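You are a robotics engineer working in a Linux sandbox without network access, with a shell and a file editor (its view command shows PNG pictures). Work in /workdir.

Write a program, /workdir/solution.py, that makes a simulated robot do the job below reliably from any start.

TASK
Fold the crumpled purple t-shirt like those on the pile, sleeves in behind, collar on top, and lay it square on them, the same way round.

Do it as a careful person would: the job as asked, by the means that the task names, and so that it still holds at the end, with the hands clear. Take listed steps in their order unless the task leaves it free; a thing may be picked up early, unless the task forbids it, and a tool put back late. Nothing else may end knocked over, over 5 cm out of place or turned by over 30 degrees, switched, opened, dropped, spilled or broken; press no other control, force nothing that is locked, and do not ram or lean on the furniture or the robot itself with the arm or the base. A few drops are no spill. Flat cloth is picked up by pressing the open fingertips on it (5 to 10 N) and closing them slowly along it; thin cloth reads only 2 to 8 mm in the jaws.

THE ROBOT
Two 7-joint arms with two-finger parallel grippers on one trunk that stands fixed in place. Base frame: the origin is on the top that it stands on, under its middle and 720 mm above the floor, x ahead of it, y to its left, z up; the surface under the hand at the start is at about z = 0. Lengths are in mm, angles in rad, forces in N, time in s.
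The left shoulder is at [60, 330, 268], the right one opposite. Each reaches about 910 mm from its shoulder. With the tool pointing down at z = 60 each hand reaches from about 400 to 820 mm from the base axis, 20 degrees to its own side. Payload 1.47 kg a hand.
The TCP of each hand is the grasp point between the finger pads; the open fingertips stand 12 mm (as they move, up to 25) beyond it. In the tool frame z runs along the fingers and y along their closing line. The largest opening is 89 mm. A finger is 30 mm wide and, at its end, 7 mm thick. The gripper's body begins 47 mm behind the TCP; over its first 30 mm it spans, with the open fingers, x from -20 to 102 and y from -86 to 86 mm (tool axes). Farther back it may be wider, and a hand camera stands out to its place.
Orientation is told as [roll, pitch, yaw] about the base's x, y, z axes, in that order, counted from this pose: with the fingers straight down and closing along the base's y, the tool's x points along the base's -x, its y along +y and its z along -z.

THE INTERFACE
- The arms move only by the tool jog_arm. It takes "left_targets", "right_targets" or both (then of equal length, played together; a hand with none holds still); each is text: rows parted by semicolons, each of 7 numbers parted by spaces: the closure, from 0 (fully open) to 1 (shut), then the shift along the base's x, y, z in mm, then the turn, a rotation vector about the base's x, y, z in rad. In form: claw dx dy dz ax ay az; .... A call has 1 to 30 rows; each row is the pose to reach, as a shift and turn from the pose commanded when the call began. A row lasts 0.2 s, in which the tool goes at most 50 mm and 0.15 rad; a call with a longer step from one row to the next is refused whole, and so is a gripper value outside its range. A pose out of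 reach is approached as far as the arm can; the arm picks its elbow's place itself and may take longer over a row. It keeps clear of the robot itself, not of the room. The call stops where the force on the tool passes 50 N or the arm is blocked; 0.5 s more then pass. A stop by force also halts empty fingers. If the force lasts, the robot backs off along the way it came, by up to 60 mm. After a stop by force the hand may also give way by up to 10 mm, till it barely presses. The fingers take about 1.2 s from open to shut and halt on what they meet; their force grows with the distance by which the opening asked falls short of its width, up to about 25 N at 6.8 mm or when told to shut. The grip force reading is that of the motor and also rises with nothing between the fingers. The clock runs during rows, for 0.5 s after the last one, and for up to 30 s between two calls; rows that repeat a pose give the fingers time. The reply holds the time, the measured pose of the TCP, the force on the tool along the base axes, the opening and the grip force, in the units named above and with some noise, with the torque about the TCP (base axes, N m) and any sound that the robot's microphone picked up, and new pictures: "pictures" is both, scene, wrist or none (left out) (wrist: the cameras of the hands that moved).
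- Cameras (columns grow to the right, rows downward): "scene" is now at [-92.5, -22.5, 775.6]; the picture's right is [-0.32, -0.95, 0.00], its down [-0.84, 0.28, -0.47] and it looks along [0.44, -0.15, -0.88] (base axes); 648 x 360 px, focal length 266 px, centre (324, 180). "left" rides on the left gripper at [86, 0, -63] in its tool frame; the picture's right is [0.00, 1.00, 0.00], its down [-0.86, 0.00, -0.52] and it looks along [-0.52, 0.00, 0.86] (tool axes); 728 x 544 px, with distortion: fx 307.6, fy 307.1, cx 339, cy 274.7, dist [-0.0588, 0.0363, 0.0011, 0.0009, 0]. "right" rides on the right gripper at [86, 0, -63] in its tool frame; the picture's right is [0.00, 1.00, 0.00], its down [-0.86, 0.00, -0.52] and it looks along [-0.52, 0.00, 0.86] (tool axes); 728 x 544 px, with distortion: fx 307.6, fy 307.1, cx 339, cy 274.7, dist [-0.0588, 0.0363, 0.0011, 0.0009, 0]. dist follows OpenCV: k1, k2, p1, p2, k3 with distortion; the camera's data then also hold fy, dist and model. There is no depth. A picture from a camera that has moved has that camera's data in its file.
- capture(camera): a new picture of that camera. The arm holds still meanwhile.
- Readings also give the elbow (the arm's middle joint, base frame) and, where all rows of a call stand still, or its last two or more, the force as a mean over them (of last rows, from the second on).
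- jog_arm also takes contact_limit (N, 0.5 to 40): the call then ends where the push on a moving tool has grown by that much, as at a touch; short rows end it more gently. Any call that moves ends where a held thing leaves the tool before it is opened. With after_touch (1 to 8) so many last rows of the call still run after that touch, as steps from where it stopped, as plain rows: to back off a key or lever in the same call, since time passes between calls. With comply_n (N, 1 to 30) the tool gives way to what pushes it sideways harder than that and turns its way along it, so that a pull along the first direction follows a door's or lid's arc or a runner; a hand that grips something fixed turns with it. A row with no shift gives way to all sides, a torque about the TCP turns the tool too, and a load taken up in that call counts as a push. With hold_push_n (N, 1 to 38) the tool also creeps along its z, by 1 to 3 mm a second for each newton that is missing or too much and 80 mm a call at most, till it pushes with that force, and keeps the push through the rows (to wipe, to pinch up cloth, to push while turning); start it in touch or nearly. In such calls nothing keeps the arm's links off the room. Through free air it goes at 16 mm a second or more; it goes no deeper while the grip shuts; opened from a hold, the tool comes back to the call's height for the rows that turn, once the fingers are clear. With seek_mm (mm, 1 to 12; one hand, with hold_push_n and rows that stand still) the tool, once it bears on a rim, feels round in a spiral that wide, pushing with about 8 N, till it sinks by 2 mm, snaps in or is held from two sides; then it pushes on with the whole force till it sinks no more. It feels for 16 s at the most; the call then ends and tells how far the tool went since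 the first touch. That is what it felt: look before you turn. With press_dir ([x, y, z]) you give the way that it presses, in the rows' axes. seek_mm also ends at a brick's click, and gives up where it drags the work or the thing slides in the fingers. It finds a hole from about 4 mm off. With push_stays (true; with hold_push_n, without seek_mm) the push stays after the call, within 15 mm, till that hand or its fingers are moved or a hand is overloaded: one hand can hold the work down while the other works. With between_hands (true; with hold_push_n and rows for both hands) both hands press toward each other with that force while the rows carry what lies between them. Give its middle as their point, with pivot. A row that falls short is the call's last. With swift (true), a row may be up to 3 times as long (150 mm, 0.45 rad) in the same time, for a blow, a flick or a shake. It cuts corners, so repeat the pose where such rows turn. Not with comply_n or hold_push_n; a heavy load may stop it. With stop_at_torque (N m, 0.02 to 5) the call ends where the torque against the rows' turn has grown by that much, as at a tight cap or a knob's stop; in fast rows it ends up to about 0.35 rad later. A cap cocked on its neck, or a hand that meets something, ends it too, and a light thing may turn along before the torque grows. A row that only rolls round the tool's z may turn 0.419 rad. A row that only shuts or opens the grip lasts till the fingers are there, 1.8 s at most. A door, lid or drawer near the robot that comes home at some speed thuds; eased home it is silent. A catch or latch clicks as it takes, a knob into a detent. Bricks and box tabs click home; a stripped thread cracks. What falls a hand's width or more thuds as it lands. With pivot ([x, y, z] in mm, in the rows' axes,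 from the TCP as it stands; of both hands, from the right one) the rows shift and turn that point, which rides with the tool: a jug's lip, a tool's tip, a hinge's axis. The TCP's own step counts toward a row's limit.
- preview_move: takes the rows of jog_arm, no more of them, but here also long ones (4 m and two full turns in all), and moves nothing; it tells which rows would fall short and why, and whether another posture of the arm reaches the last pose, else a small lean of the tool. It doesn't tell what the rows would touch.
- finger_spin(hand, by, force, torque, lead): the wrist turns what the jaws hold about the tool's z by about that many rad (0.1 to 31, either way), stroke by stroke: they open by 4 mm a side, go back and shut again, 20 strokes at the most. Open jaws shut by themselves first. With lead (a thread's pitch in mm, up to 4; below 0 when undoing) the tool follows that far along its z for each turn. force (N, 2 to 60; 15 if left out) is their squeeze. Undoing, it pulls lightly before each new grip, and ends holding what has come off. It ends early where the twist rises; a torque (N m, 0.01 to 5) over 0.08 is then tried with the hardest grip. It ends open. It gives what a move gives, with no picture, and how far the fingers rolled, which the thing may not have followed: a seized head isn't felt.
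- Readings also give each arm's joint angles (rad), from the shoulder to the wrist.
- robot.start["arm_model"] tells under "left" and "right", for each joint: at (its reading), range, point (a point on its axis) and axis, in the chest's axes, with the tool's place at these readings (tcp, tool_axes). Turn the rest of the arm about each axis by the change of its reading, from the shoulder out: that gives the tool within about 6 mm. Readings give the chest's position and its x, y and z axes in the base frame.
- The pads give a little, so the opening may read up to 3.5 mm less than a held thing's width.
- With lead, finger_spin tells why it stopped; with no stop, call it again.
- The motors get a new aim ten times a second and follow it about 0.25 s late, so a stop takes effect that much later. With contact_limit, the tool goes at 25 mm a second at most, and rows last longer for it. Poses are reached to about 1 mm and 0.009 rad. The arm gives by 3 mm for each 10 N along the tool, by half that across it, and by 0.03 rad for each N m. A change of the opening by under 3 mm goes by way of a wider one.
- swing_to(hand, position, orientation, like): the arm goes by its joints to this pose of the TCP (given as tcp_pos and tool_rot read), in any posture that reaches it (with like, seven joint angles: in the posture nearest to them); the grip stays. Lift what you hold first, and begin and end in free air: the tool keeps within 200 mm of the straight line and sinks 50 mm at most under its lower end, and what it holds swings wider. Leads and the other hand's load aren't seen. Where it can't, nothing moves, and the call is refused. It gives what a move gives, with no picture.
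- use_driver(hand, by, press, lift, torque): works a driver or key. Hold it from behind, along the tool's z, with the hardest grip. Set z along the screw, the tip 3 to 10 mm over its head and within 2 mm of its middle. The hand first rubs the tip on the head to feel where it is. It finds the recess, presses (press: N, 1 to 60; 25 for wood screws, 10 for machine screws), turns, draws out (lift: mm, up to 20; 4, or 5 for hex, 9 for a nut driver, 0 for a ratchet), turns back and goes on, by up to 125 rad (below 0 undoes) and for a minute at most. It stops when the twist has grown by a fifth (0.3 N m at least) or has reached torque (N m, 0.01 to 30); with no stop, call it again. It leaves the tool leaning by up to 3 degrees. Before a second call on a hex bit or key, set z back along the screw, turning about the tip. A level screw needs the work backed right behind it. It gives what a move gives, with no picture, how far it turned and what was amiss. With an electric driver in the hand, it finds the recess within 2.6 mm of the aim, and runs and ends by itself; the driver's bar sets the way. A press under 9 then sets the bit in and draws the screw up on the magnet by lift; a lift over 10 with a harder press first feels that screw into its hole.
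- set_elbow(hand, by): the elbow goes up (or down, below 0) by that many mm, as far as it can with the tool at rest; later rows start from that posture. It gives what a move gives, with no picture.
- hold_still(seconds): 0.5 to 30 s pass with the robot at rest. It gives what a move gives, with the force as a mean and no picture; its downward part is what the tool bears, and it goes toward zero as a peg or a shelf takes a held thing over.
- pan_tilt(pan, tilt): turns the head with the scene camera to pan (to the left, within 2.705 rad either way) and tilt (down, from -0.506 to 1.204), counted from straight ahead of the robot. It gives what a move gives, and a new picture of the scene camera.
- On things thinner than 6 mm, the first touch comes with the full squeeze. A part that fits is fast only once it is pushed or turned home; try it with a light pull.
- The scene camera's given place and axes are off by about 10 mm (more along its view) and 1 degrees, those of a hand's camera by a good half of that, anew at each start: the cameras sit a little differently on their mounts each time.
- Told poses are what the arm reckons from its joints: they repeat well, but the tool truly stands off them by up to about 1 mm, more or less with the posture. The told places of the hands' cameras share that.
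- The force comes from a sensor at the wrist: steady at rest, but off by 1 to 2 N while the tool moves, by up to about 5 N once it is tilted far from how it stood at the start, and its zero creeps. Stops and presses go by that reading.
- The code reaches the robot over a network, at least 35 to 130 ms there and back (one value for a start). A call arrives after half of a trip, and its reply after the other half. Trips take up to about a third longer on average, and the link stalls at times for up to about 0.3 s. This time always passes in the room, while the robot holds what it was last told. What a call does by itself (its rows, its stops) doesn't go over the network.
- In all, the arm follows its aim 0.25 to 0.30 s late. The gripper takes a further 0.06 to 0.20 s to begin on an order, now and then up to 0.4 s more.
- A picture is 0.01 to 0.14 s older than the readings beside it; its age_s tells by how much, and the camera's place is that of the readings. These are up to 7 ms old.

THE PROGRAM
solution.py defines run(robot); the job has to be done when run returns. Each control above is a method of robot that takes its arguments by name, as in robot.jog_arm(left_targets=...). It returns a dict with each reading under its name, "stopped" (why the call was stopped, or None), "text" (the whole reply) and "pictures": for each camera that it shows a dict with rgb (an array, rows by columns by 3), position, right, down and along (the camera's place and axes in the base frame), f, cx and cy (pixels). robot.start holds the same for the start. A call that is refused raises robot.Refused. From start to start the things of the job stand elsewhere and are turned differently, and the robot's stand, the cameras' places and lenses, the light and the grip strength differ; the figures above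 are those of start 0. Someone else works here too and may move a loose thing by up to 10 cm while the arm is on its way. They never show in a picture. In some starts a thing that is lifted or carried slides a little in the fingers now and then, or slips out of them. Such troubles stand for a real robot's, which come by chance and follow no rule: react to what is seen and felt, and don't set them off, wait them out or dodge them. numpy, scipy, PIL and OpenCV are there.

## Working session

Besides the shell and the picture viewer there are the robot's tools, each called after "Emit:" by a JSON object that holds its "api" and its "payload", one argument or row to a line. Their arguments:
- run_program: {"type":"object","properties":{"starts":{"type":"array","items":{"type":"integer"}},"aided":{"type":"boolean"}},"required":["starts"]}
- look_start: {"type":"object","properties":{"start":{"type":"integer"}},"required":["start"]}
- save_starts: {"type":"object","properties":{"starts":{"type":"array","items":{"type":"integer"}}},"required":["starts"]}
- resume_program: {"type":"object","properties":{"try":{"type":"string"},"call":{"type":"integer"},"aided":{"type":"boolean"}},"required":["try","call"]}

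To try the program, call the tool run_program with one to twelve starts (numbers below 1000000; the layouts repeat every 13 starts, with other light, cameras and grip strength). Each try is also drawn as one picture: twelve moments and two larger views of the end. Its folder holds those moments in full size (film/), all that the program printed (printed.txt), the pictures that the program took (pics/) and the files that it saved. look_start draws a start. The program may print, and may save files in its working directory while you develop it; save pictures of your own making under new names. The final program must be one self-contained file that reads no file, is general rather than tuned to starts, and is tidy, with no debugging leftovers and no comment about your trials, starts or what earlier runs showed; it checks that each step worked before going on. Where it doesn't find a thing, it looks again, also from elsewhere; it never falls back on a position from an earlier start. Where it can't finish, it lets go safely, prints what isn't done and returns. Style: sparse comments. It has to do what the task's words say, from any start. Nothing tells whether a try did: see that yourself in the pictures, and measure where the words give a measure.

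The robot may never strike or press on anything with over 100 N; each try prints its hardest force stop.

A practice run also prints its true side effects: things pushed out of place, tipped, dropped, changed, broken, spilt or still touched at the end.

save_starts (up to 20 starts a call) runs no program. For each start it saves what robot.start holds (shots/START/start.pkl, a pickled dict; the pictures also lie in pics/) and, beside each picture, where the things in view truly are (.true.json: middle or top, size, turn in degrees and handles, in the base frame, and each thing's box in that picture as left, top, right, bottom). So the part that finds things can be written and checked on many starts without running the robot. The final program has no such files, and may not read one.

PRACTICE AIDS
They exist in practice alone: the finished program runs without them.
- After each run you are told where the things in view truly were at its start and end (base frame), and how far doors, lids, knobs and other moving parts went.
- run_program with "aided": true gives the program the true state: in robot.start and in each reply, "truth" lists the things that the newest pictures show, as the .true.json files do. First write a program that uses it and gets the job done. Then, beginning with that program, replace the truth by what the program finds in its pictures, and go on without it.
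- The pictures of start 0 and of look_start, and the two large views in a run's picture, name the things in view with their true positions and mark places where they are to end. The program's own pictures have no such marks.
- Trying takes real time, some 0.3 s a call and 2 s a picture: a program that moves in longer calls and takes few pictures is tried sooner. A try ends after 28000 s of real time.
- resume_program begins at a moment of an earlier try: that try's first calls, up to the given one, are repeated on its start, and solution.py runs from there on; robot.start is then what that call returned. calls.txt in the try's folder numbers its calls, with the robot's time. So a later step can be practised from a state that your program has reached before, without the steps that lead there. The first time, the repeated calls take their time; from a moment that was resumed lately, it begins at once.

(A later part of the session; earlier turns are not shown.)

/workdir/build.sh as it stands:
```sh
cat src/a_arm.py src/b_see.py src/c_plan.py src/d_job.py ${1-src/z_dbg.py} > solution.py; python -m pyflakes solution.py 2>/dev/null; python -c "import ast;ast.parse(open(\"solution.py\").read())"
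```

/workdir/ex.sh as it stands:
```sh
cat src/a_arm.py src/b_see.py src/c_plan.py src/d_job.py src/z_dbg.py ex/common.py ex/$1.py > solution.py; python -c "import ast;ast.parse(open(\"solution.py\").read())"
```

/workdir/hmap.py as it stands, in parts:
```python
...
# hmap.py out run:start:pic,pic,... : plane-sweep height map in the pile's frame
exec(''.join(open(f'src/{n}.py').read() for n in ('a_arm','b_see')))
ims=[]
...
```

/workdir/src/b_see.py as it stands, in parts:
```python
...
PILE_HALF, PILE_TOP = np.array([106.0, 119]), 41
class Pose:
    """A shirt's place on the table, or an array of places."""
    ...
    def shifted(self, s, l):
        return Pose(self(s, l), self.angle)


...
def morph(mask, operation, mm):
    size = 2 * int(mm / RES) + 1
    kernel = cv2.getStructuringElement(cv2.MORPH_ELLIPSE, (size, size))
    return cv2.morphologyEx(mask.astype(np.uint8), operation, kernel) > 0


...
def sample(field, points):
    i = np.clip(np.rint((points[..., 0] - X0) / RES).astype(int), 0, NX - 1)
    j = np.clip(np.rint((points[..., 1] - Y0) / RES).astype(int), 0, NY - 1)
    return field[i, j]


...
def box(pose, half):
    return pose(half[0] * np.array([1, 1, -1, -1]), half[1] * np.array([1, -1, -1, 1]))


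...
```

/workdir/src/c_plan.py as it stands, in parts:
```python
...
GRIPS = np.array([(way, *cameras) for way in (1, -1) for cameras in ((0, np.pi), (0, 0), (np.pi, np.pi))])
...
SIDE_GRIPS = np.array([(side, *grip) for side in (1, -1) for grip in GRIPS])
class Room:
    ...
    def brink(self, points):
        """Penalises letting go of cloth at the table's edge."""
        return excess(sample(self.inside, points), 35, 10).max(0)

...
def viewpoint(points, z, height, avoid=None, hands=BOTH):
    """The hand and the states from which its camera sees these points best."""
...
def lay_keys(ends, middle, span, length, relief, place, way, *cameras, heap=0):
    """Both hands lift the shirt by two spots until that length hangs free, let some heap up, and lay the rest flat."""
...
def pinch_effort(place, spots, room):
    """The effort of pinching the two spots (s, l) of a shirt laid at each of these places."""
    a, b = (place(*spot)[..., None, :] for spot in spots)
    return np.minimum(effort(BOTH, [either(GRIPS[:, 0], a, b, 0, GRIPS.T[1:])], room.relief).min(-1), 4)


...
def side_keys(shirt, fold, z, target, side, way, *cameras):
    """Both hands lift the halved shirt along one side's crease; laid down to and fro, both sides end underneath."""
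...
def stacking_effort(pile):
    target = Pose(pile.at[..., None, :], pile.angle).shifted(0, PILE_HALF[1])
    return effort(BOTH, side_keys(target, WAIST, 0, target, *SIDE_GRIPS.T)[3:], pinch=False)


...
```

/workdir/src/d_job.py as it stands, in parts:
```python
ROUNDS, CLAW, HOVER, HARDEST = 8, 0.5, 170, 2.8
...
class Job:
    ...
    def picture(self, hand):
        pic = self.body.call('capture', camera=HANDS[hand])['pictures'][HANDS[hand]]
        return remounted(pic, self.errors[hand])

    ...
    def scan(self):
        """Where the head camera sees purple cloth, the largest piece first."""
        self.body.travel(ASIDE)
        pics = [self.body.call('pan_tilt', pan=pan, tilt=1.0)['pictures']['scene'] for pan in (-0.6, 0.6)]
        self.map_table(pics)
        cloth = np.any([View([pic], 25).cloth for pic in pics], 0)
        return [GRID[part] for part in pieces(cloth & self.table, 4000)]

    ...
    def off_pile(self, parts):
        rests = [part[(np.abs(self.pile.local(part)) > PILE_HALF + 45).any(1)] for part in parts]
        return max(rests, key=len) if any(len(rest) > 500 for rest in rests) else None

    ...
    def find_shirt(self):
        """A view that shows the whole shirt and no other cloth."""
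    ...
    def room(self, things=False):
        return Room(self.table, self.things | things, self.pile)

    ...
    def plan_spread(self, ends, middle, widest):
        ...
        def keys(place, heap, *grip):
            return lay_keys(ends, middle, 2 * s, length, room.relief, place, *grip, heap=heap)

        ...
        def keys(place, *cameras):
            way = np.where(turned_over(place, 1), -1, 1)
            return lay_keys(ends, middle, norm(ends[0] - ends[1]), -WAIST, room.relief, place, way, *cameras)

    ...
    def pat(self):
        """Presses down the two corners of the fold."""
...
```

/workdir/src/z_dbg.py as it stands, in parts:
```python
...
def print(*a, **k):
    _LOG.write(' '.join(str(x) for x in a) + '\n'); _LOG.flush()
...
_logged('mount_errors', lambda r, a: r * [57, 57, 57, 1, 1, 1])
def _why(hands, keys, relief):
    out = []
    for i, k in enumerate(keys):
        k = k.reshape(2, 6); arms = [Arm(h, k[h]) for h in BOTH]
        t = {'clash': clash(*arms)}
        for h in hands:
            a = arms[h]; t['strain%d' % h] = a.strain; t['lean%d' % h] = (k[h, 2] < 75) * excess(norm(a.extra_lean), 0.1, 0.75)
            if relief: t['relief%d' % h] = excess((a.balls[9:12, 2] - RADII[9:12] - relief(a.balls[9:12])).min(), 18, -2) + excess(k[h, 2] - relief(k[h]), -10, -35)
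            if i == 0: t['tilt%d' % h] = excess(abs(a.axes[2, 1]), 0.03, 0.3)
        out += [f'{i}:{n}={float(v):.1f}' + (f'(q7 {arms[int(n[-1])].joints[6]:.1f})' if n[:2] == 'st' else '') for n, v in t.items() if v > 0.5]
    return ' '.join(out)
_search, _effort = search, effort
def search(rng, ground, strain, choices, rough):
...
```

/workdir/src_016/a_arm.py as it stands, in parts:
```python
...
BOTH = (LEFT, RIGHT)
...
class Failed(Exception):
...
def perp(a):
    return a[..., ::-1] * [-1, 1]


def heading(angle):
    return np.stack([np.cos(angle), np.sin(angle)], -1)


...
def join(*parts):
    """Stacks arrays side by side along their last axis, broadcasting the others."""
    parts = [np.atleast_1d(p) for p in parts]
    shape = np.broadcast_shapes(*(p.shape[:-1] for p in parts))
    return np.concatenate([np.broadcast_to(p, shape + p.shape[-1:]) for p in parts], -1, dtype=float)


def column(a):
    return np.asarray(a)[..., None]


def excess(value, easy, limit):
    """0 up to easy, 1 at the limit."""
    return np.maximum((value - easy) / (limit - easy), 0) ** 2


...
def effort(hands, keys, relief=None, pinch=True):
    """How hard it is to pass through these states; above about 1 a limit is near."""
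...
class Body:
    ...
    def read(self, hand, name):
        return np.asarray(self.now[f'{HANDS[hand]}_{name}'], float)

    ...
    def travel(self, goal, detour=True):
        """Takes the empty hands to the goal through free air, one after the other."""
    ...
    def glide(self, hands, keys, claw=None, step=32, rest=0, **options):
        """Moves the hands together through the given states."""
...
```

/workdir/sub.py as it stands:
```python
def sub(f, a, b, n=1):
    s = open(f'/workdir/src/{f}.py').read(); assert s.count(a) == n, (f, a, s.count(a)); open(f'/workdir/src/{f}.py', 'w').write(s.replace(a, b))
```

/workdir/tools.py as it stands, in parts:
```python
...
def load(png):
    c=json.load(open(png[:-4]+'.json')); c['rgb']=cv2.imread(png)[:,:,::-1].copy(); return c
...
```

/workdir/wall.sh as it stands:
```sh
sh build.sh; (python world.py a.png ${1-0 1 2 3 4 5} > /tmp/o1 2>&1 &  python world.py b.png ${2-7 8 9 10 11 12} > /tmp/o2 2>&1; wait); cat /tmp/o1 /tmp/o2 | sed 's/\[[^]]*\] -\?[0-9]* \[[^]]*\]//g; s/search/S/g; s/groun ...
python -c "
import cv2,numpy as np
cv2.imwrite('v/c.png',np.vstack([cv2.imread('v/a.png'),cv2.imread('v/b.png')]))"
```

View /workdir/v/c.png

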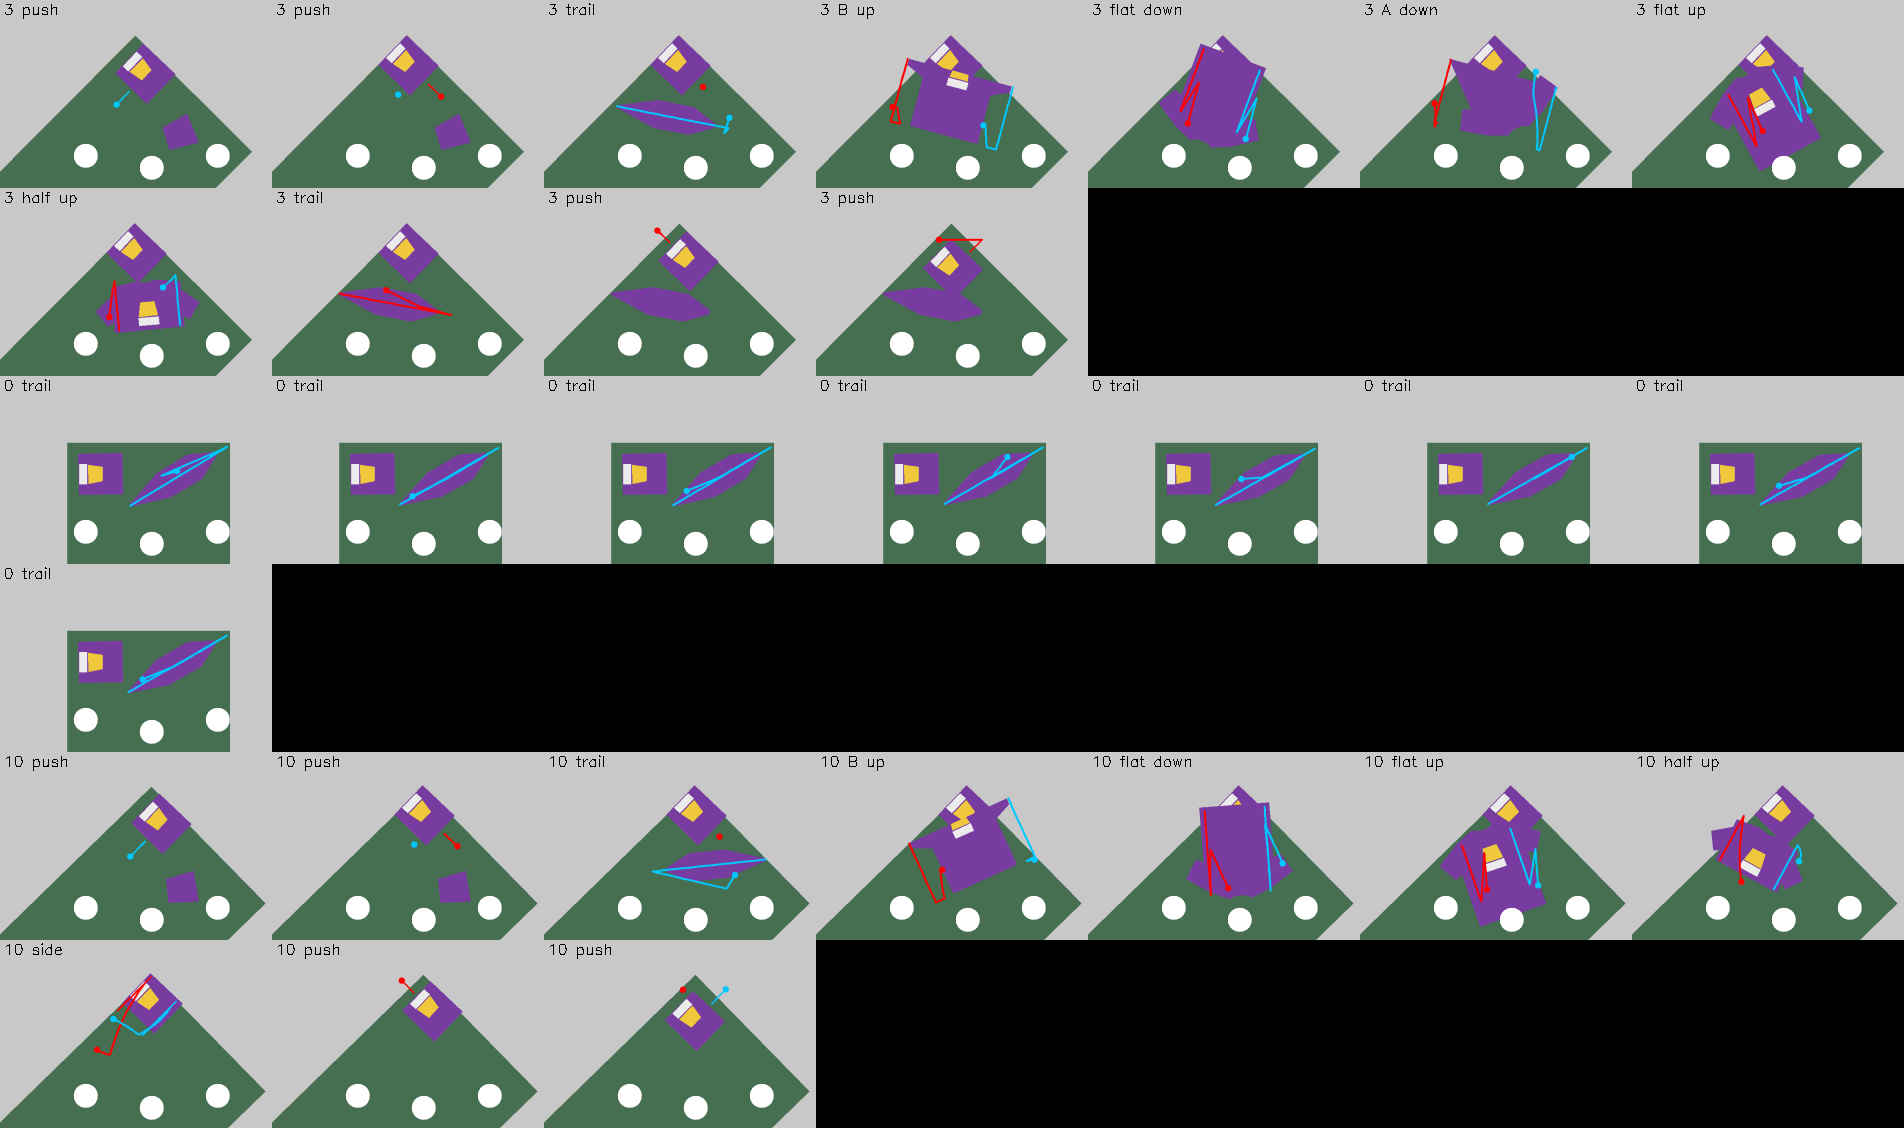

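```bash
cd /workdir; grep -v "^#" /tmp/d/start3/log.txt | tail -14 | cut -c1-200; grep -v "^#" /tmp/d/start0/log.txt | sed -n 5,22p | cut -c1-200
```

```text
why 1:strain0=0.8(q7 1.7) 3:strain1=1.3(q7 3.0)
DID fold_half 236.0 255.2 
VIEW find_shirt 255.2 263.2 1
half -244.7557826399843 0.33503748361557056 0.9017422926667678 -173.8838241593433 174.70850332970315 -258.72690778162627 259.49331751405094
side [13.15 22.67 14.29 12.57  9.66 12.31 13.74 26.49 14.98 10.96  9.37 10.57]
face 0.00953636319626272 [0. 0.] False
face 0.18349900299852545 [-172.54  173.14] False
find_shoulders None
find_hem None
search 0.38 ground 0.08 [311. 423.] 79 [5.83 0.   0.  ]
search 0.47 ground 0.05 [321. 339.] 90 [   5.83    0.   -110.  ]
DID trail 267.2 287.6 
Not done: the shirt is not folded
cpu 20.798690064
search 0.45 ground 0.11 [ 300. -356.] -112 [0.3 0.  0. ]
search 0.28 ground 0.10 [190. 109.] 121 [0.3 0.  0. ]
DID trail 34.7 55.9 
VIEW find_shirt 55.9 61.9 1
dock (np.float64(0.7582474029785049), [])
find_shoulders None
find_hem None
search 1.70 ground 0.72 [ 169. -153.] -181 [ 1.   -1.57 -1.57]
search 1.89 ground 1.02 [ 179. -145.] 180 [-1.   -1.57 -1.57]
search 0.70 ground 0.15 [ 344. -386.] -73 [6.76 0.   0.  ]
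search 0.10 ground 0.03 [196. 119.] 120 [6.76 0.   0.  ]
DID trail 61.9 85.3 
VIEW find_shirt 85.3 91.3 1
dock (np.float64(0.7582474029785049), [])
find_shoulders None
find_hem None
search 1.72 ground 0.74 [ 170. -156.] -181 [ 1.   -1.57 -1.57]
search 1.73 ground 0.83 [ 175. -151.] -180 [-1.   -1.57 -1.57]
```

```bash
cd /workdir; cat > t4.py <<'E'
exec(''.join(open(f'src/{n}.py').read() for n in ('a_arm','b_see','c_plan')))
s=open('src/z_dbg.py').read(); exec(s[s.index('def _why'):s.index('_search, _effort')])
np.set_printoptions(precision=2,suppress=True,linewidth=200)
for at in ((512,75),(522,16),(427,75),(427,5)):
    pile=Pose(at,np.radians(226)); target=pile.shifted(0,119)
    print(at,stacking_effort(pile))
    for ang in (-60,-40,-20,0,20,40,60,120,150,180,210,240):
        best=[]
        for c in ((240,0),(240,60),(240,-60),(220,100),(220,-100)):
            shirt=Pose(c,np.radians(ang)).shifted(0,122)
            cs=effort(BOTH,side_keys(shirt,-244,0,target,*SIDE_GRIPS.T)); g=SIDE_GRIPS[cs.argmin()]
            best.append((cs.min(),c,g,_why(BOTH,side_keys(shirt,-244,0,target,*g),None)))
        b=min(best,key=lambda b:b[0]); print('  ',ang,np.array([x[0] for x in best]),b[1:])
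E
python t4.py | cut -c1-230
```

```text
(512, 75) [13.87 25.48 15.37 12.44  0.28 12.54 14.25 25.01 15.66 11.72  0.18 11.58]
   -60 [10.6   1.68 10.6   1.87 10.61] ((240, 60), array([-1., -1.,  0.,  0.]), '0:strain0=1.0(q7 1.9) 2:strain0=1.6(q7 3.0)')
   -40 [ 9.41 10.56  9.36  9.74  9.39] ((240, -60), array([-1., -1.,  0.,  0.]), '0:strain0=1.8(q7 -1.1) 2:strain0=0.9(q7 -2.9)')
   -20 [9.3  9.35 9.32 9.56 9.57] ((240, 0), array([-1., -1.,  0.,  0.]), '2:strain0=1.1(q7 -2.9)')
   0 [ 9.38  9.36  9.8   9.54 11.8 ] ((240, 60), array([-1., -1.,  0.,  0.]), '0:tilt0=0.6 2:strain0=1.8(q7 -3.1)')
   20 [ 9.67  9.58  9.78  9.63 11.38] ((240, 60), array([-1., -1.,  0.,  0.]), '0:strain0=2.4(q7 -0.9) 1:strain0=4.3(q7 -1.1) 2:strain0=1.7(q7 -3.1)')
   40 [ 9.65  9.6  12.43  9.66 12.69] ((240, 60), array([ 1., -1.,  0.,  0.]), '0:strain1=1.6(q7 -3.0) 1:strain1=1.4(q7 -3.0) 2:strain0=1.7(q7 -3.1)')
   60 [12.15 11.69 12.6  12.49 12.72] ((240, 60), array([ 1., -1.,  0.,  0.]), '0:clash=1.7 0:strain1=1.6(q7 3.0) 1:clash=1.5 1:strain1=1.8(q7 3.1) 2:strain0=1.7(q7 -3.1)')
   120 [7.12 7.48 6.92 7.81 6.89] ((220, -100), array([ 1., -1.,  0.,  0.]), '0:clash=1.5 1:clash=1.7')
   150 [2.38 3.   1.97 5.22 2.36] ((240, -60), array([ 1., -1.,  0.,  0.]), '')
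   180 [0.57 2.29 0.74 5.64 3.18] ((240, 0), array([-1., -1.,  0.,  0.]), '')
   210 [1.26 1.55 0.26 1.31 0.51] ((240, -60), array([-1., -1.,  0.,  0.]), '')
   240 [1.78 1.87 1.51 1.97 0.61] ((220, -100), array([-1., -1.,  0.,  0.]), '0:strain1=0.6(q7 -1.1)')
(522, 16) [13.51 16.25 13.86  2.61  0.45  2.97 13.46 23.64 13.86 12.07  0.21 11.96]
   -60 [10.64  1.68  9.95  1.87 11.02] ((240, 60), array([-1., -1.,  0.,  0.]), '0:strain0=1.0(q7 1.9) 2:strain0=1.6(q7 3.0)')
   -40 [ 9.42 10.07  9.37  8.46  9.42] ((220, 100), array([ 1.  , -1.  ,  3.14,  3.14]), '0:strain0=7.7(q7 1.5) 1:strain0=5.4(q7 1.1) 3:strain1=1.6(q7 3.0) 4:strain1=1.6(q7 3.0) 6:strain1=2.4(q7 3.1)')
   -20 [9.3  9.35 9.33 9.56 9.6 ] ((240, 0), array([-1., -1.,  0.,  0.]), '2:strain0=1.1(q7 -2.9)')
   0 [ 7.94  6.29  8.38  9.54 10.9 ] ((240, 60), array([ 1.  , -1.  ,  3.14,  3.14]), '0:strain0=4.7(q7 1.9) 1:strain0=5.5(q7 1.7) 3:strain1=1.6(q7 3.0) 4:strain1=1.6(q7 3.0) 6:strain1=2.4(q7 3.1)')
   20 [4.66 3.91 5.22 5.55 9.41] ((240, 60), array([ 1.  , -1.  ,  3.14,  3.14]), '0:strain0=1.2(q7 2.1) 1:strain0=2.5(q7 2.0) 3:strain1=1.6(q7 3.0) 4:strain1=1.6(q7 3.0) 6:strain1=2.4(q7 3.1)')
   40 [3.5  3.24 4.48 3.42 6.42] ((240, 60), array([ 1.  , -1.  ,  3.14,  3.14]), '3:strain1=1.6(q7 3.0) 4:strain1=1.6(q7 3.0) 6:strain1=2.4(q7 3.1)')
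   60 [7.27 7.1  7.78 6.99 8.29] ((220, 100), array([ 1.  , -1.  ,  3.14,  3.14]), '0:clash=1.6 1:clash=1.5 3:strain1=1.6(q7 3.0) 4:strain1=1.6(q7 3.0) 6:strain1=2.4(q7 3.1)')
   120 [7.03 7.39 6.84 7.82 6.9 ] ((240, -60), array([ 1., -1.,  0.,  0.]), '0:clash=1.6 1:clash=1.6')
   150 [2.39 3.   1.98 5.23 2.36] ((240, -60), array([ 1., -1.,  0.,  0.]), '')
   180 [0.58 2.29 0.74 5.65 3.18] ((240, 0), array([-1., -1.,  0.,  0.]), '')
   210 [1.27 1.55 0.26 1.31 0.52] ((240, -60), array([-1., -1.,  0.,  0.]), '')
   240 [1.77 1.86 1.5  1.97 0.61] ((220, -100), array([-1., -1.,  0.,  0.]), '0:strain1=0.6(q7 -1.1)')
(427, 75) [13.6  26.05 13.89 11.52  0.42 11.56 13.54 20.95 12.22 11.98  0.49 12.1 ]
   -60 [11.    1.68 11.01  1.88 11.02] ((240, 60), array([-1., -1.,  0.,  0.]), '0:strain0=1.0(q7 1.9) 2:strain0=1.6(q7 3.0)')
   -40 [ 9.42 10.78  9.38  9.74  9.45] ((240, -60), array([-1., -1.,  0.,  0.]), '0:strain0=1.8(q7 -1.1) 2:strain0=0.9(q7 -2.9)')
   -20 [9.3  9.35 9.34 9.56 9.64] ((240, 0), array([-1., -1.,  0.,  0.]), '2:strain0=1.1(q7 -2.9)')
   0 [ 9.39  9.36  9.83  9.54 11.85] ((240, 60), array([-1., -1.,  0.,  0.]), '0:tilt0=0.6 2:strain0=1.8(q7 -3.1)')
   20 [ 9.67  9.59  9.81  9.64 11.38] ((240, 60), array([-1., -1.,  0.,  0.]), '0:strain0=2.4(q7 -0.9) 1:strain0=4.3(q7 -1.1) 2:strain0=1.7(q7 -3.1)')
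   40 [ 9.65  9.6  11.58  9.66 11.57] ((240, 60), array([ 1., -1.,  0.,  0.]), '0:strain1=1.6(q7 -3.0) 1:strain1=1.4(q7 -3.0) 2:strain0=1.7(q7 -3.1)')
   60 [11.68 11.66 11.75 11.66 11.87] ((240, 60), array([ 1.  , -1.  ,  3.14,  3.14]), '0:clash=1.7 1:clash=1.5 3:strain1=1.4(q7 -3.0) 4:strain1=1.4(q7 -3.0) 5:strain1=0.6(q7 2.8) 6:strain1=0.9(q7 -2.8)')
   120 [7.12 7.48 6.93 7.93 6.9 ] ((220, -100), array([ 1., -1.,  0.,  0.]), '0:clash=1.5 1:clash=1.7')
   150 [2.38 3.   1.97 5.31 2.36] ((240, -60), array([ 1., -1.,  0.,  0.]), '')
   180 [0.58 2.3  0.74 5.74 3.18] ((240, 0), array([-1., -1.,  0.,  0.]), '')
   210 [1.27 1.56 0.38 1.33 0.52] ((240, -60), array([-1., -1.,  0.,  0.]), '')
   240 [1.78 1.87 1.51 1.99 0.61] ((220, -100), array([-1., -1.,  0.,  0.]), '0:strain1=0.6(q7 -1.1)')
(427, 5) [12.84 22.43 11.76 12.15  0.68 12.33 12.3  18.93 11.15 11.31  0.55 11.34]
   -60 [10.33  1.68 10.33  1.88 10.34] ((240, 60), array([-1., -1.,  0.,  0.]), '0:strain0=1.0(q7 1.9) 2:strain0=1.6(q7 3.0)')
   -40 [ 9.42 10.29  9.43  9.75  9.52] ((240, 0), array([-1., -1.,  0.,  0.]), '0:strain0=1.9(q7 -2.9) 1:strain0=0.8(q7 -2.9) 2:strain0=1.2(q7 -3.0)')
   -20 [9.31 9.36 9.39 9.57 9.71] ((240, 0), array([-1., -1.,  0.,  0.]), '2:strain0=1.1(q7 -2.9)')
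   0 [ 9.4   9.36  9.88  9.55 10.69] ((240, 60), array([-1., -1.,  0.,  0.]), '0:tilt0=0.6 2:strain0=1.8(q7 -3.1)')
   20 [ 9.68  9.59  9.87  9.64 10.7 ] ((240, 60), array([-1., -1.,  0.,  0.]), '0:strain0=2.4(q7 -0.9) 1:strain0=4.3(q7 -1.1) 2:strain0=1.7(q7 -3.1)')
   40 [ 9.67  9.6  11.53  9.67 10.57] ((240, 60), array([ 1., -1.,  0.,  0.]), '0:strain1=1.6(q7 -3.0) 1:strain1=1.4(q7 -3.0) 2:strain0=1.7(q7 -3.1) 6:strain1=0.5(q7 0.2)')
   60 [11.88 11.7  10.25 12.27 10.23] ((220, -100), array([1.  , 1.  , 3.14, 3.14]), '2:strain1=1.5(q7 3.0) 3:clash=4.9 4:clash=6.0 5:clash=5.4 6:clash=0.6')
   120 [7.13 7.49 6.93 7.94 6.99] ((240, -60), array([ 1., -1.,  0.,  0.]), '0:clash=1.6 1:clash=1.6 6:strain1=0.5(q7 0.2)')
   150 [2.39 3.01 1.98 5.32 2.4 ] ((240, -60), array([ 1., -1.,  0.,  0.]), '6:strain1=0.5(q7 0.2)')
   180 [0.58 2.3  0.75 5.74 3.22] ((240, 0), array([-1., -1.,  0.,  0.]), '')
   210 [1.27 1.56 0.45 1.33 0.53] ((240, -60), array([-1., -1.,  0.,  0.]), '')
   240 [1.78 1.88 1.52 1.99 0.62] ((220, -100), array([-1., -1.,  0.,  0.]), '0:strain1=0.6(q7 -1.1)')
```

```bash
cd /workdir; python - <<'E'
import pickle
s=pickle.load(open('shots/3/start.pkl','rb'))
m=s['arm_model']['left']; print(m.keys() if isinstance(m,dict) else type(m))
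for j in m['joints']: print(j['range'], j['at'])
print(s['text'][:1500])
E
grep -h "joints allow" -r runs/016_start1/*.txt | head -3
```

```text
dict_keys(['at', 'range', 'point', 'axis', 'slides', 'tcp', 'tool_axes'])Traceback (most recent call last):
  File "<stdin>", line 4, in <module>
KeyError: 'joints'
```

```bash
cd /workdir; python - <<'E'
import pickle
s=pickle.load(open('shots/3/start.pkl','rb'))
for h in ('left','right'): print(s['arm_model'][h]['range'])
print(s['text'][:1500])
E
grep -ho "q3=[-0-9.]* q7=[-0-9.]*" runs/01[456]_*/log.txt | sed 's/q[37]=//g' | awk '{if($2>2.7||$2<-2.7)print}' | sort -k2 -n | uniq | sed -n '1,8p;$p'; grep -h "fell short\|refused\|held thing\|stopped" runs/01[456]_*/log.txt | cut -c1-150 | sed 's/#.*q7=[-0-9.]* //' | sort | uniq -c | sort -rn | head -20
```

```text
[[-3.05433, 3.05433], [-2.02458, 2.05949], [-3.05433, 3.05433], [-0.05236, 3.15905], [-3.05433, 3.05433], [-1.65806, 3.10669], [-3.05433, 3.05433]]
[[-3.05433, 3.05433], [-2.02458, 2.05949], [-3.05433, 3.05433], [-0.05236, 3.15905], [-3.05433, 3.05433], [-1.65806, 3.10669], [-3.05433, 3.05433]]
time: 0.0
left_tcp_pos: [463.0, 11.8, 331.9]
left_tool_rot: [0.0, -0.002, 0.0]
left_wrist_force: [0.0, 0.0, 0.0]
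left_ft_torque: [0.0, 0.0, 0.0]
left_finger_gap: 88.7
left_grip_force: 0.0
left_joint angles: [0.473, 0.122, 0.211, 1.6, -0.026, 1.422, -2.454]
left_elbow: [132.2, 281.0, 553.1]
right_tcp_pos: [353.0, -389.7, 334.4]
right_tool_rot: [0.0, 0.002, 0.0]
right_wrist_force: [0.0, 0.0, 0.0]
right_ft_torque: [0.0, 0.0, 0.0]
right_finger_gap: 88.7
right_grip_force: 0.2
right_joint angles: [-0.897, -0.716, 0.471, 2.267, 0.302, 1.536, 2.601]
right_elbow: [-19.0, -193.0, 520.1]
chest position: [0.0, -0.2, 268.0]
chest axes: [[1.0, -0.0002, 0.0], [0.0002, 1.0, 0.0], [0.0, 0.0, 1.0]]
head pan, tilt: [-0.265, 1.155]
0.07 2.74
0.77 2.96
0.77 2.96
     26 swing_to was refused: it found no way there; nothing moved
     12 a move fell short
     12 LOOK (400, 330) 0 [343.16 309.31 432.85   0.35   0.24   0.09] dict_keys(['stopped', 'text', 'taken', 'truth', 'pictures'])
     12 LOOK (400, -330) 1 [ 343.16 -350.69  432.85    0.35    0.24    0.09] dict_keys(['stopped', 'text', 'taken', 'truth', 'pictures'])
      3    !! refused swing_to it found no way there; nothing moved {'position': [542.44, -50.3, 195.0], 'orientation': [0.0, -0.01, 2.57], 'like': [0.67, 0.5
      2 Not done: a move fell short
      2 LOOK (278, 569) 0 [334.84 548.31 262.85   2.79  -0.24   0.09] dict_keys(['stopped', 'text', 'taken', 'truth', 'pictures'])
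      2 LOOK (278, 569) 0 [267.5  509.43 262.85   1.4    0.05   0.26] dict_keys(['stopped', 'text', 'taken', 'truth', 'pictures'])
      2    !! refused swing_to it found no way there; nothing moved {'position': [544.62, -53.87, 195.0], 'orientation': [0.0, -0.01, 2.56], 'like': [0.67, 0.
      1 jog_arm was refused: row 4 steps farther than a row can; nothing moved
      1 a move was stopped: stopped in row 3 (left hand): the held thing left the tool; the commanded pose is now the measured one
      1 a move was stopped: stopped in row 2 (left hand): the arm was blocked (arm near the robot's body); the commanded pose is now the measured one
      1 R [66.6, -266.7, 571.6] g23.6 F[1.1, 0.9, -9.4] q3=0.24
      1 R [277.8, 386.8, 208.4] g3.6 F[-0.4, -0.2, 0.0] q3=0.52 q7=1
      1 R [132.2, -151.3, 484.5] g2.0 F[0.4, 0.2, -0.3] q3=0.18 q7
      1 Not done: swing_to was refused: it found no way there; nothing moved
      1 Not done: a move was stopped: stopped in row 1 (right hand): the force on the tool passed its limit at 82 N (the readings are from after the stop); th
      1 LOOK [494.0, 196.0] 0 [433.51 196.   292.85   0.     0.26   0.  ] dict_keys(['stopped', 'text', 'taken', 'truth', 'pictures'])
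      1 LOOK [484.0, 322.0] 0 [423.51 322.   292.85   0.     0.26   0.  ] dict_keys(['stopped', 'text', 'taken', 'truth', 'pictures'])
      1 LOOK [458.0, 153.0] 0 [397.51 153.   292.85   0.     0.26   0.  ] dict_keys(['stopped', 'text', 'taken', 'truth', 'pictures'])
```

```bash
cd /workdir; python - <<'E'
from sub import sub
sub('c_plan', "SIDE_GRIPS = np.array([(side, *grip) for side in (1, -1) for grip in GRIPS])", "SIDE_GRIPS = np.array(list(itertools.product((1, -1), (1, -1), (0, np.pi), (0, np.pi))))")
E
sed -i 's/for at in ((512,75),(522,16),(427,75),(427,5))/for at in ((512,75),(522,16))/' t4.py; python t4.py | cut -c1-230
```

```text
(512, 75) [25.48 13.87 26.67 15.37  0.28 12.44  1.5  12.54 25.01 14.25 25.18 15.66  0.18 11.72  1.36 11.58]
   -60 [3.47 1.68 4.7  1.87 6.13] ((240, 60), array([-1., -1.,  0.,  0.]), '0:strain0=1.0(q7 1.9) 2:strain0=1.6(q7 3.0)')
   -40 [2.44 2.37 4.87 3.21 3.27] ((240, 60), array([-1.  , -1.  ,  3.14,  0.  ]), '0:clash=1.7 1:clash=1.8 2:clash=1.6 3:clash=0.6 4:clash=0.7')
   -20 [1.63 2.84 1.55 5.25 4.56] ((240, -60), array([-1.  , -1.  ,  3.14,  0.  ]), '0:strain0=0.9(q7 2.0) 3:clash=0.6 4:clash=0.7')
   0 [ 3.6   2.56  9.26  6.11 11.8 ] ((240, 60), array([-1.  , -1.  ,  3.14,  0.  ]), '0:clash=0.7 0:tilt0=0.7 1:clash=0.7 1:strain0=0.8(q7 1.6) 2:clash=1.5 3:clash=0.6 4:clash=0.7')
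   20 [ 7.47  6.4   8.32  6.78 11.38] ((240, 60), array([ 1.  , -1.  ,  3.14,  0.  ]), '0:strain0=2.1(q7 2.2) 0:strain1=0.8(q7 -2.8) 1:strain0=3.8(q7 2.0) 1:strain1=0.5(q7 -2.8) 2:clash=1.4 3:clash=0.7 4:clash=0.7 5:clash=0.6 6:st
   40 [ 6.15  5.52 12.43  5.62 12.69] ((240, 60), array([ 1.  , -1.  ,  3.14,  0.  ]), '0:strain1=1.6(q7 -3.0) 1:strain0=0.5(q7 2.2) 1:strain1=1.4(q7 -3.0) 2:clash=1.4 3:clash=0.7 4:clash=0.7 5:clash=0.6 6:strain1=0.5(q7 0.2)')
   60 [12.15 11.69 12.6  12.49 12.72] ((240, 60), array([ 1., -1.,  0.,  0.]), '0:clash=1.7 0:strain1=1.6(q7 3.0) 1:clash=1.5 1:strain1=1.8(q7 3.1) 2:strain0=1.7(q7 -3.1)')
   120 [7.12 7.48 6.92 7.81 6.89] ((220, -100), array([ 1., -1.,  0.,  0.]), '0:clash=1.5 1:clash=1.7')
   150 [2.38 3.   1.97 5.22 2.36] ((240, -60), array([ 1., -1.,  0.,  0.]), '')
   180 [0.57 2.29 0.74 5.64 3.18] ((240, 0), array([-1., -1.,  0.,  0.]), '')
   210 [1.26 1.55 0.26 1.31 0.51] ((240, -60), array([-1., -1.,  0.,  0.]), '')
   240 [1.78 1.87 1.51 1.97 0.61] ((220, -100), array([-1., -1.,  0.,  0.]), '0:strain1=0.6(q7 -1.1)')
(522, 16) [16.25 13.51 16.1  13.86  0.45  2.61  1.71  2.97 23.64 13.46 23.18 13.86  0.21 12.07  1.41 11.96]
   -60 [3.46 1.68 4.69 1.87 6.12] ((240, 60), array([-1., -1.,  0.,  0.]), '0:strain0=1.0(q7 1.9) 2:strain0=1.6(q7 3.0)')
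   -40 [2.43 2.36 4.86 3.2  3.26] ((240, 60), array([-1.  , -1.  ,  3.14,  0.  ]), '0:clash=1.7 1:clash=1.8 2:clash=1.6 6:clash=0.6')
   -20 [1.62 2.83 1.55 5.24 4.55] ((240, -60), array([-1.  , -1.  ,  3.14,  0.  ]), '0:strain0=0.9(q7 2.0) 6:clash=0.6')
   0 [ 3.59  2.55  8.38  6.1  10.9 ] ((240, 60), array([-1.  , -1.  ,  3.14,  0.  ]), '0:clash=0.7 0:tilt0=0.7 1:clash=0.7 1:strain0=0.8(q7 1.6) 2:clash=1.5 6:clash=0.6')
   20 [4.66 3.91 5.22 5.55 9.41] ((240, 60), array([ 1.  , -1.  ,  3.14,  3.14]), '0:strain0=1.2(q7 2.1) 1:strain0=2.5(q7 2.0) 3:strain1=1.6(q7 3.0) 4:strain1=1.6(q7 3.0) 6:strain1=2.4(q7 3.1)')
   40 [3.5  3.24 4.48 3.42 6.42] ((240, 60), array([ 1.  , -1.  ,  3.14,  3.14]), '3:strain1=1.6(q7 3.0) 4:strain1=1.6(q7 3.0) 6:strain1=2.4(q7 3.1)')
   60 [7.27 7.1  7.78 6.99 8.29] ((220, 100), array([ 1.  , -1.  ,  3.14,  3.14]), '0:clash=1.6 1:clash=1.5 3:strain1=1.6(q7 3.0) 4:strain1=1.6(q7 3.0) 6:strain1=2.4(q7 3.1)')
   120 [7.03 7.39 6.84 7.82 6.9 ] ((240, -60), array([ 1., -1.,  0.,  0.]), '0:clash=1.6 1:clash=1.6')
   150 [2.39 3.   1.98 5.23 2.36] ((240, -60), array([ 1., -1.,  0.,  0.]), '')
   180 [0.58 2.29 0.74 5.65 3.18] ((240, 0), array([-1., -1.,  0.,  0.]), '')
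   210 [1.27 1.55 0.26 1.31 0.52] ((240, -60), array([-1., -1.,  0.,  0.]), '')
   240 [1.77 1.86 1.5  1.97 0.61] ((220, -100), array([-1., -1.,  0.,  0.]), '0:strain1=0.6(q7 -1.1)')
```

```bash
cd /workdir; python - <<'E'
from sub import sub
sub('d_job', "room.brink(place(column([-110, 110]), -20))", "room.brink(place(column([-110, 110]), -40))")
sub('c_plan', "excess(sample(self.inside, points), 35, 10)", "excess(sample(self.inside, points), 35, 15)")
sub('d_job', "def plan_spread(self, ends, middle, widest):", "def plan_spread(self, ends, middle, span, widest):")
sub('d_job', "self.plan_spread(ends, middle, widest)", "self.plan_spread(ends, middle, span, widest)")
sub('d_job', """            return (1.5 * effort(BOTH, lay_keys(ends, middle, widest, 350, room.relief, place, *choice), room.relief)
                    + np.mean([pinch_effort(place, spots, room) for spots in cases], 0))""",
"""            ways = [lay_keys(ends, middle, width, 350, room.relief, place, *choice) for width in {span, widest}]
            return (1.5 * np.max([effort(BOTH, keys, room.relief) for keys in ways], 0)
                    + np.mean([pinch_effort(place, spots, room) for spots in cases], 0))""")
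sub('d_job', "np.argsort(stacking_effort(pile))[:3]", "np.argsort(stacking_effort(pile))[:4]")
sub('d_job', "*choice[2:])[:4]))", "*choice[2:])))")
E
R=2 sh wall.sh "3 0" "10 6"
```

```text
3 real 31 sim 330 dock ((1.5887895), [(0, (-60.0)), (1, (-60.0))]) | make_room | S 0.87 g 0.01  | S 0.66 g 0.19  | trail | S 2.91 g 1.36  | why | why | spread | S 5.16 g 0.02  | why 0:strain1=0.7(q7 -0.0) | flatten | S 9.26 g 0.01  | why 0:strain0=0.8(q7 1.3) 0:strain1=3.4(q7 0.2) 3:strain0=3.1(q7 3.1) 4:strain0=3.1(q7 3.1) 5:strain0=1.5(q7 2 | S 3.25 g 1.32  | why 2:strain0=0.8(q7 -0.1) | why 2:strain0=0.8(q7 -0.1) 3:strain1=0.5(q7 1.7) 4:strain1=0.5(q7 1.7) | spread | S 3.05 g 0.03  | why 0:strain0=0.6(q7 -0.1) | flatten | S 4.06 g 1.16  | why | why 0:clash=0.8 1:clash=0.7 1:strain0=0.8(q7 1.8) 2:clash=1.0 3:clash=0.8 4:clash=0.9 5:clash=0.7 6:clash=0.7 | fold_half |  | fold_sides 
0 real 17 sim 203 dock ((0.7582474029785049), []) | S 0.45 g 0.11  | S 0.28 g 0.10  | trail | dock ((0.7582474029785049), []) | S 3.31 g 2.09  | why | why | spread | dock ((0.7582474029785049), []) | S 2.42 g 0.02  | why 2:strain1=1.1(q7 -0.6) | flatten | dock ((0.7582474029785049), []) | S 0.53 g 0.15  | fold_half | dock ((0.7582474029785049), []) |  | fold_sides 
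10 real 18 sim 302 dock ((1.8575172), [(0, (-75.0)), (1, (-60.0))]) | make_room | S 1.87 g 0.06  | S 0.72 g 0.06  | trail | S 4.48 g 2.66  | why 3:strain0=0.7(q7 1.8) 4:strain0=0.7(q7 1.8) 5:strain0=0.5(q7 1.6) | why | spread | S 4.69 g 0.01  | why | flatten | S 2.82 g 0.03  | why | flatten | S 3.12 g 0.40  | why | why 0:clash=0.9 1:clash=0.7 2:clash=0.7 3:clash=0.5 4:clash=0.6 5:clash=0.7 6:clash=0.8 | fold_half |  | fold_sides 
6 real 18 sim 197 dock ((0.749348037251985), []) | S 0.54 g 0.13  | S 0.26 g 0.10  | trail | dock ((0.749348037251985), []) | S 3.29 g 2.01  | why | why | spread | dock ((0.749348037251985), []) | S 2.58 g 0.04  | why 2:strain0=0.5(q7 0.3) | flatten | dock ((0.749348037251985), []) | S 0.93 g 0.14  | fold_half | dock ((0.749348037251985), []) |  | fold_sides 
```

View /workdir/v/c.png

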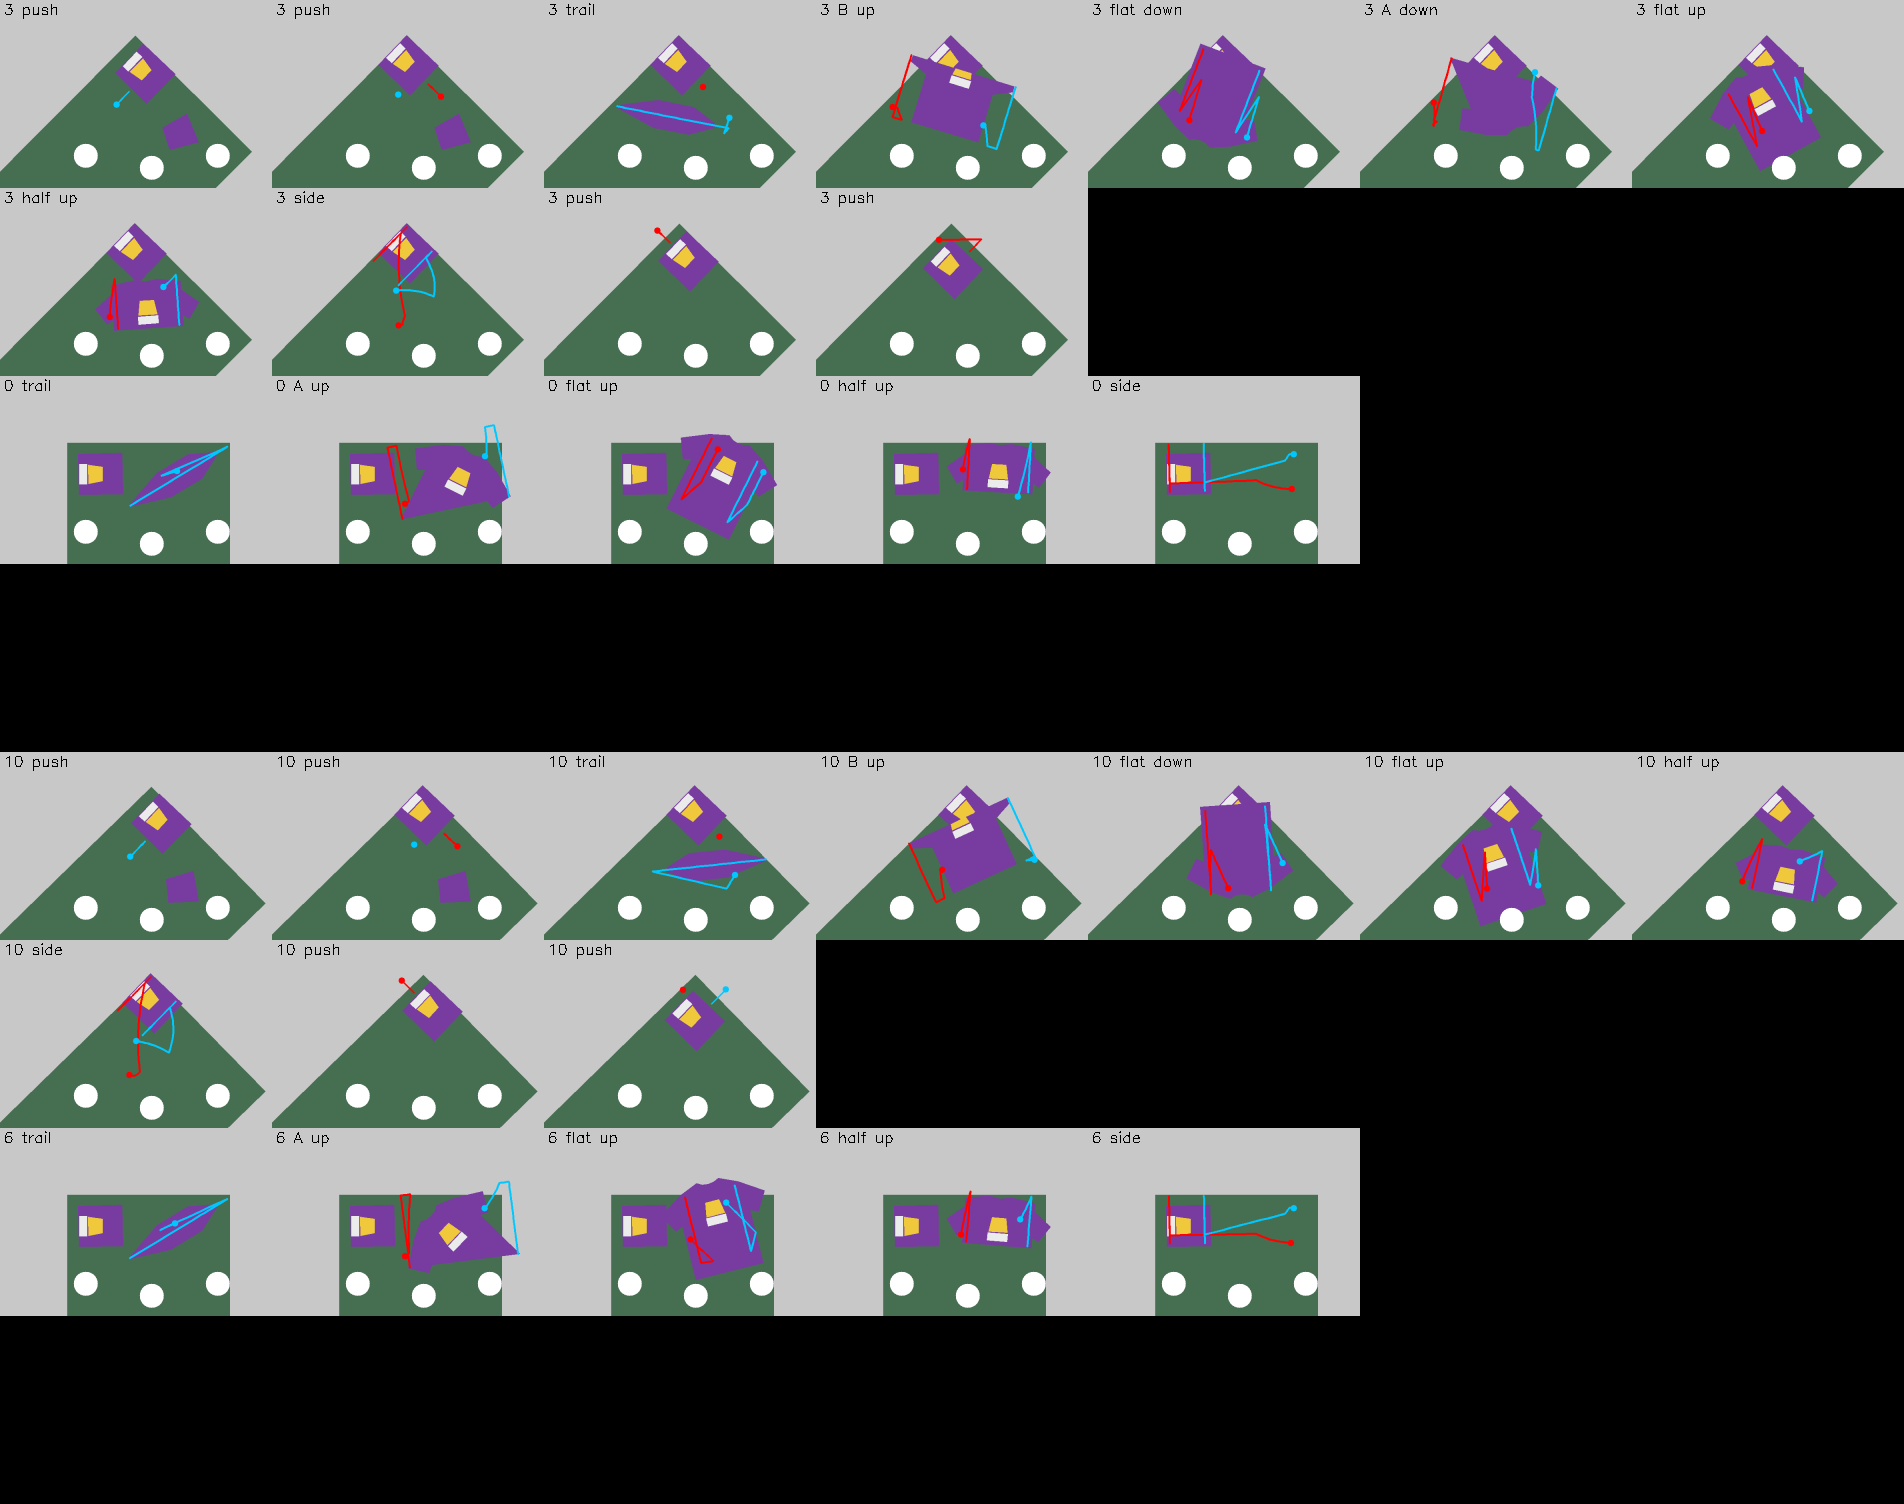

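```bash
cd /workdir; python - <<'E'
from sub import sub
sub('d_job', '''        free = self.table & ~morph(self.things, cv2.MORPH_DILATE, 12)
        for _ in range(3):
            if self.expected is None:
                self.expected = self.off_pile(self.scan())
            if self.expected is None:
                break
            pics, points = [], self.expected
''', '''        free = self.table & ~morph(self.things, cv2.MORPH_DILATE, 12)
        for spot in ((420, 0), (420, 0), (300, 420), (300, -420)):
            if self.expected is None:
                self.expected = self.off_pile(self.scan())
            pics, points = [], spot + np.array([[200, 200], [-200, -200]]) if self.expected is None else self.expected
''')
sub('d_job', '''                return view
        raise Failed('the shirt was not found')
''', '''                return view
        return None
''')
sub('d_job', '"""A view that shows the whole shirt and no other cloth."""', '"""A view that shows the whole shirt and no other cloth, or None."""')
sub('d_job', '''                    view = self.find_shirt()
''', '''                    view = self.find_shirt()
                    if view is None:
                        print('the shirt was not found')
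                        break
''')
sub('d_job', 'ROUNDS, CLAW, HOVER, HARDEST = 8,', 'ROUNDS, CLAW, HOVER, HARDEST = 11,')
sub('z_dbg', "for _n in ('find_shirt',", '''def _stereo(job, label):
    hand, state = viewpoint(box(job.pile, PILE_HALF), PILE_TOP, 330)
    job.body.travel(state)
    for d in (0, 45, -45):
        s = state.copy(); s[hand, :2] += d * perp(heading(s[hand, 3]))
        if d: job.body.glide((hand,), [s], step=45)
        job.picture(hand)
    print('STEREO', label, [t['top_z'] for t in SPY.truth or [] if t['name'] == 'purple t-shirt'])
_return = Job.return_pile
def _return_pile(s):
    _return(s)
    if s.on_pile and SPY.truth:
        _stereo(s, 'base'); s.pat(); _stereo(s, 'pat')
Job.return_pile = _return_pile
for _n in ('find_shirt',''')
E
sh wall.sh "1 2 5" "7 8 12" | cut -c1-420
```

```text
1 real 13 sim 199 S 0.33 g 0.09  | S 0.15 g 0.09  | trail | S 0.39 g 0.03  | spread | S 0.50 g 0.03  | flatten | S 0.48 g 0.10  | fold_half |  | fold_sides 
2 real 16 sim 257 S 0.15 g 0.07  | S 0.21 g 0.00  | trail | S 0.34 g 0.01  | spread | S 0.10 g 0.04  | flatten | dock ((2.114847), [(1, (255.0)), (0, (60.0))]) | S 0.74 g 0.20  | fold_half | dock ((2.1323187), [(1, (255.0)), (0, (60.0))]) |  | fold_sides 
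5 real 12 sim 202 S 3.68 g 0.03  | why 0:strain0=3.2(q7 0.3) 1:strain0=0.8(q7 0.3) | S 1.25 g 0.03  | trail | S 0.64 g 0.06  | spread | S 0.33 g 0.04  | flatten | S 0.83 g 0.04  | fold_half |  | fold_sides 
7 real 21 sim 292 S 0.07 g 0.01  | trail | S 0.30 g 0.04  | spread | S 2.20 g 0.04  | why | flatten | S 0.28 g 0.01  | S 0.43 g 0.01  | flatten | dock ((2.1078756), [(1, (360.0)), (0, (165.0))]) | S 2.07 g 1.21  | why | why 0:strain0=0.7(q7 0.9) | fold_half | dock ((2.2951114), [(1, (315.0)), (0, (150.0))]) |  | fold_sides 
8 real 13 sim 191 S 0.36 g 0.04  | S 0.24 g 0.02  | trail | S 2.48 g 1.36  | why | why | spread | S 1.62 g 0.04  | flatten | S 1.34 g 0.16  | fold_half |  | fold_sides 
12 real 14 sim 229 S 2.12 g 0.04  | why 0:strain0=1.5(q7 0.7) | S 1.72 g 0.04  | S 0.24 g 0.00  | S 0.54 g 0.00  | trail | S 1.01 g 0.10  | spread | S 0.28 g 0.03  | flatten | dock ((1.0475214), [(0, (90.0))]) | S 0.86 g 0.06  | fold_half | dock ((1.0898874), [(0, (90.0))]) |  | fold_sides 
```

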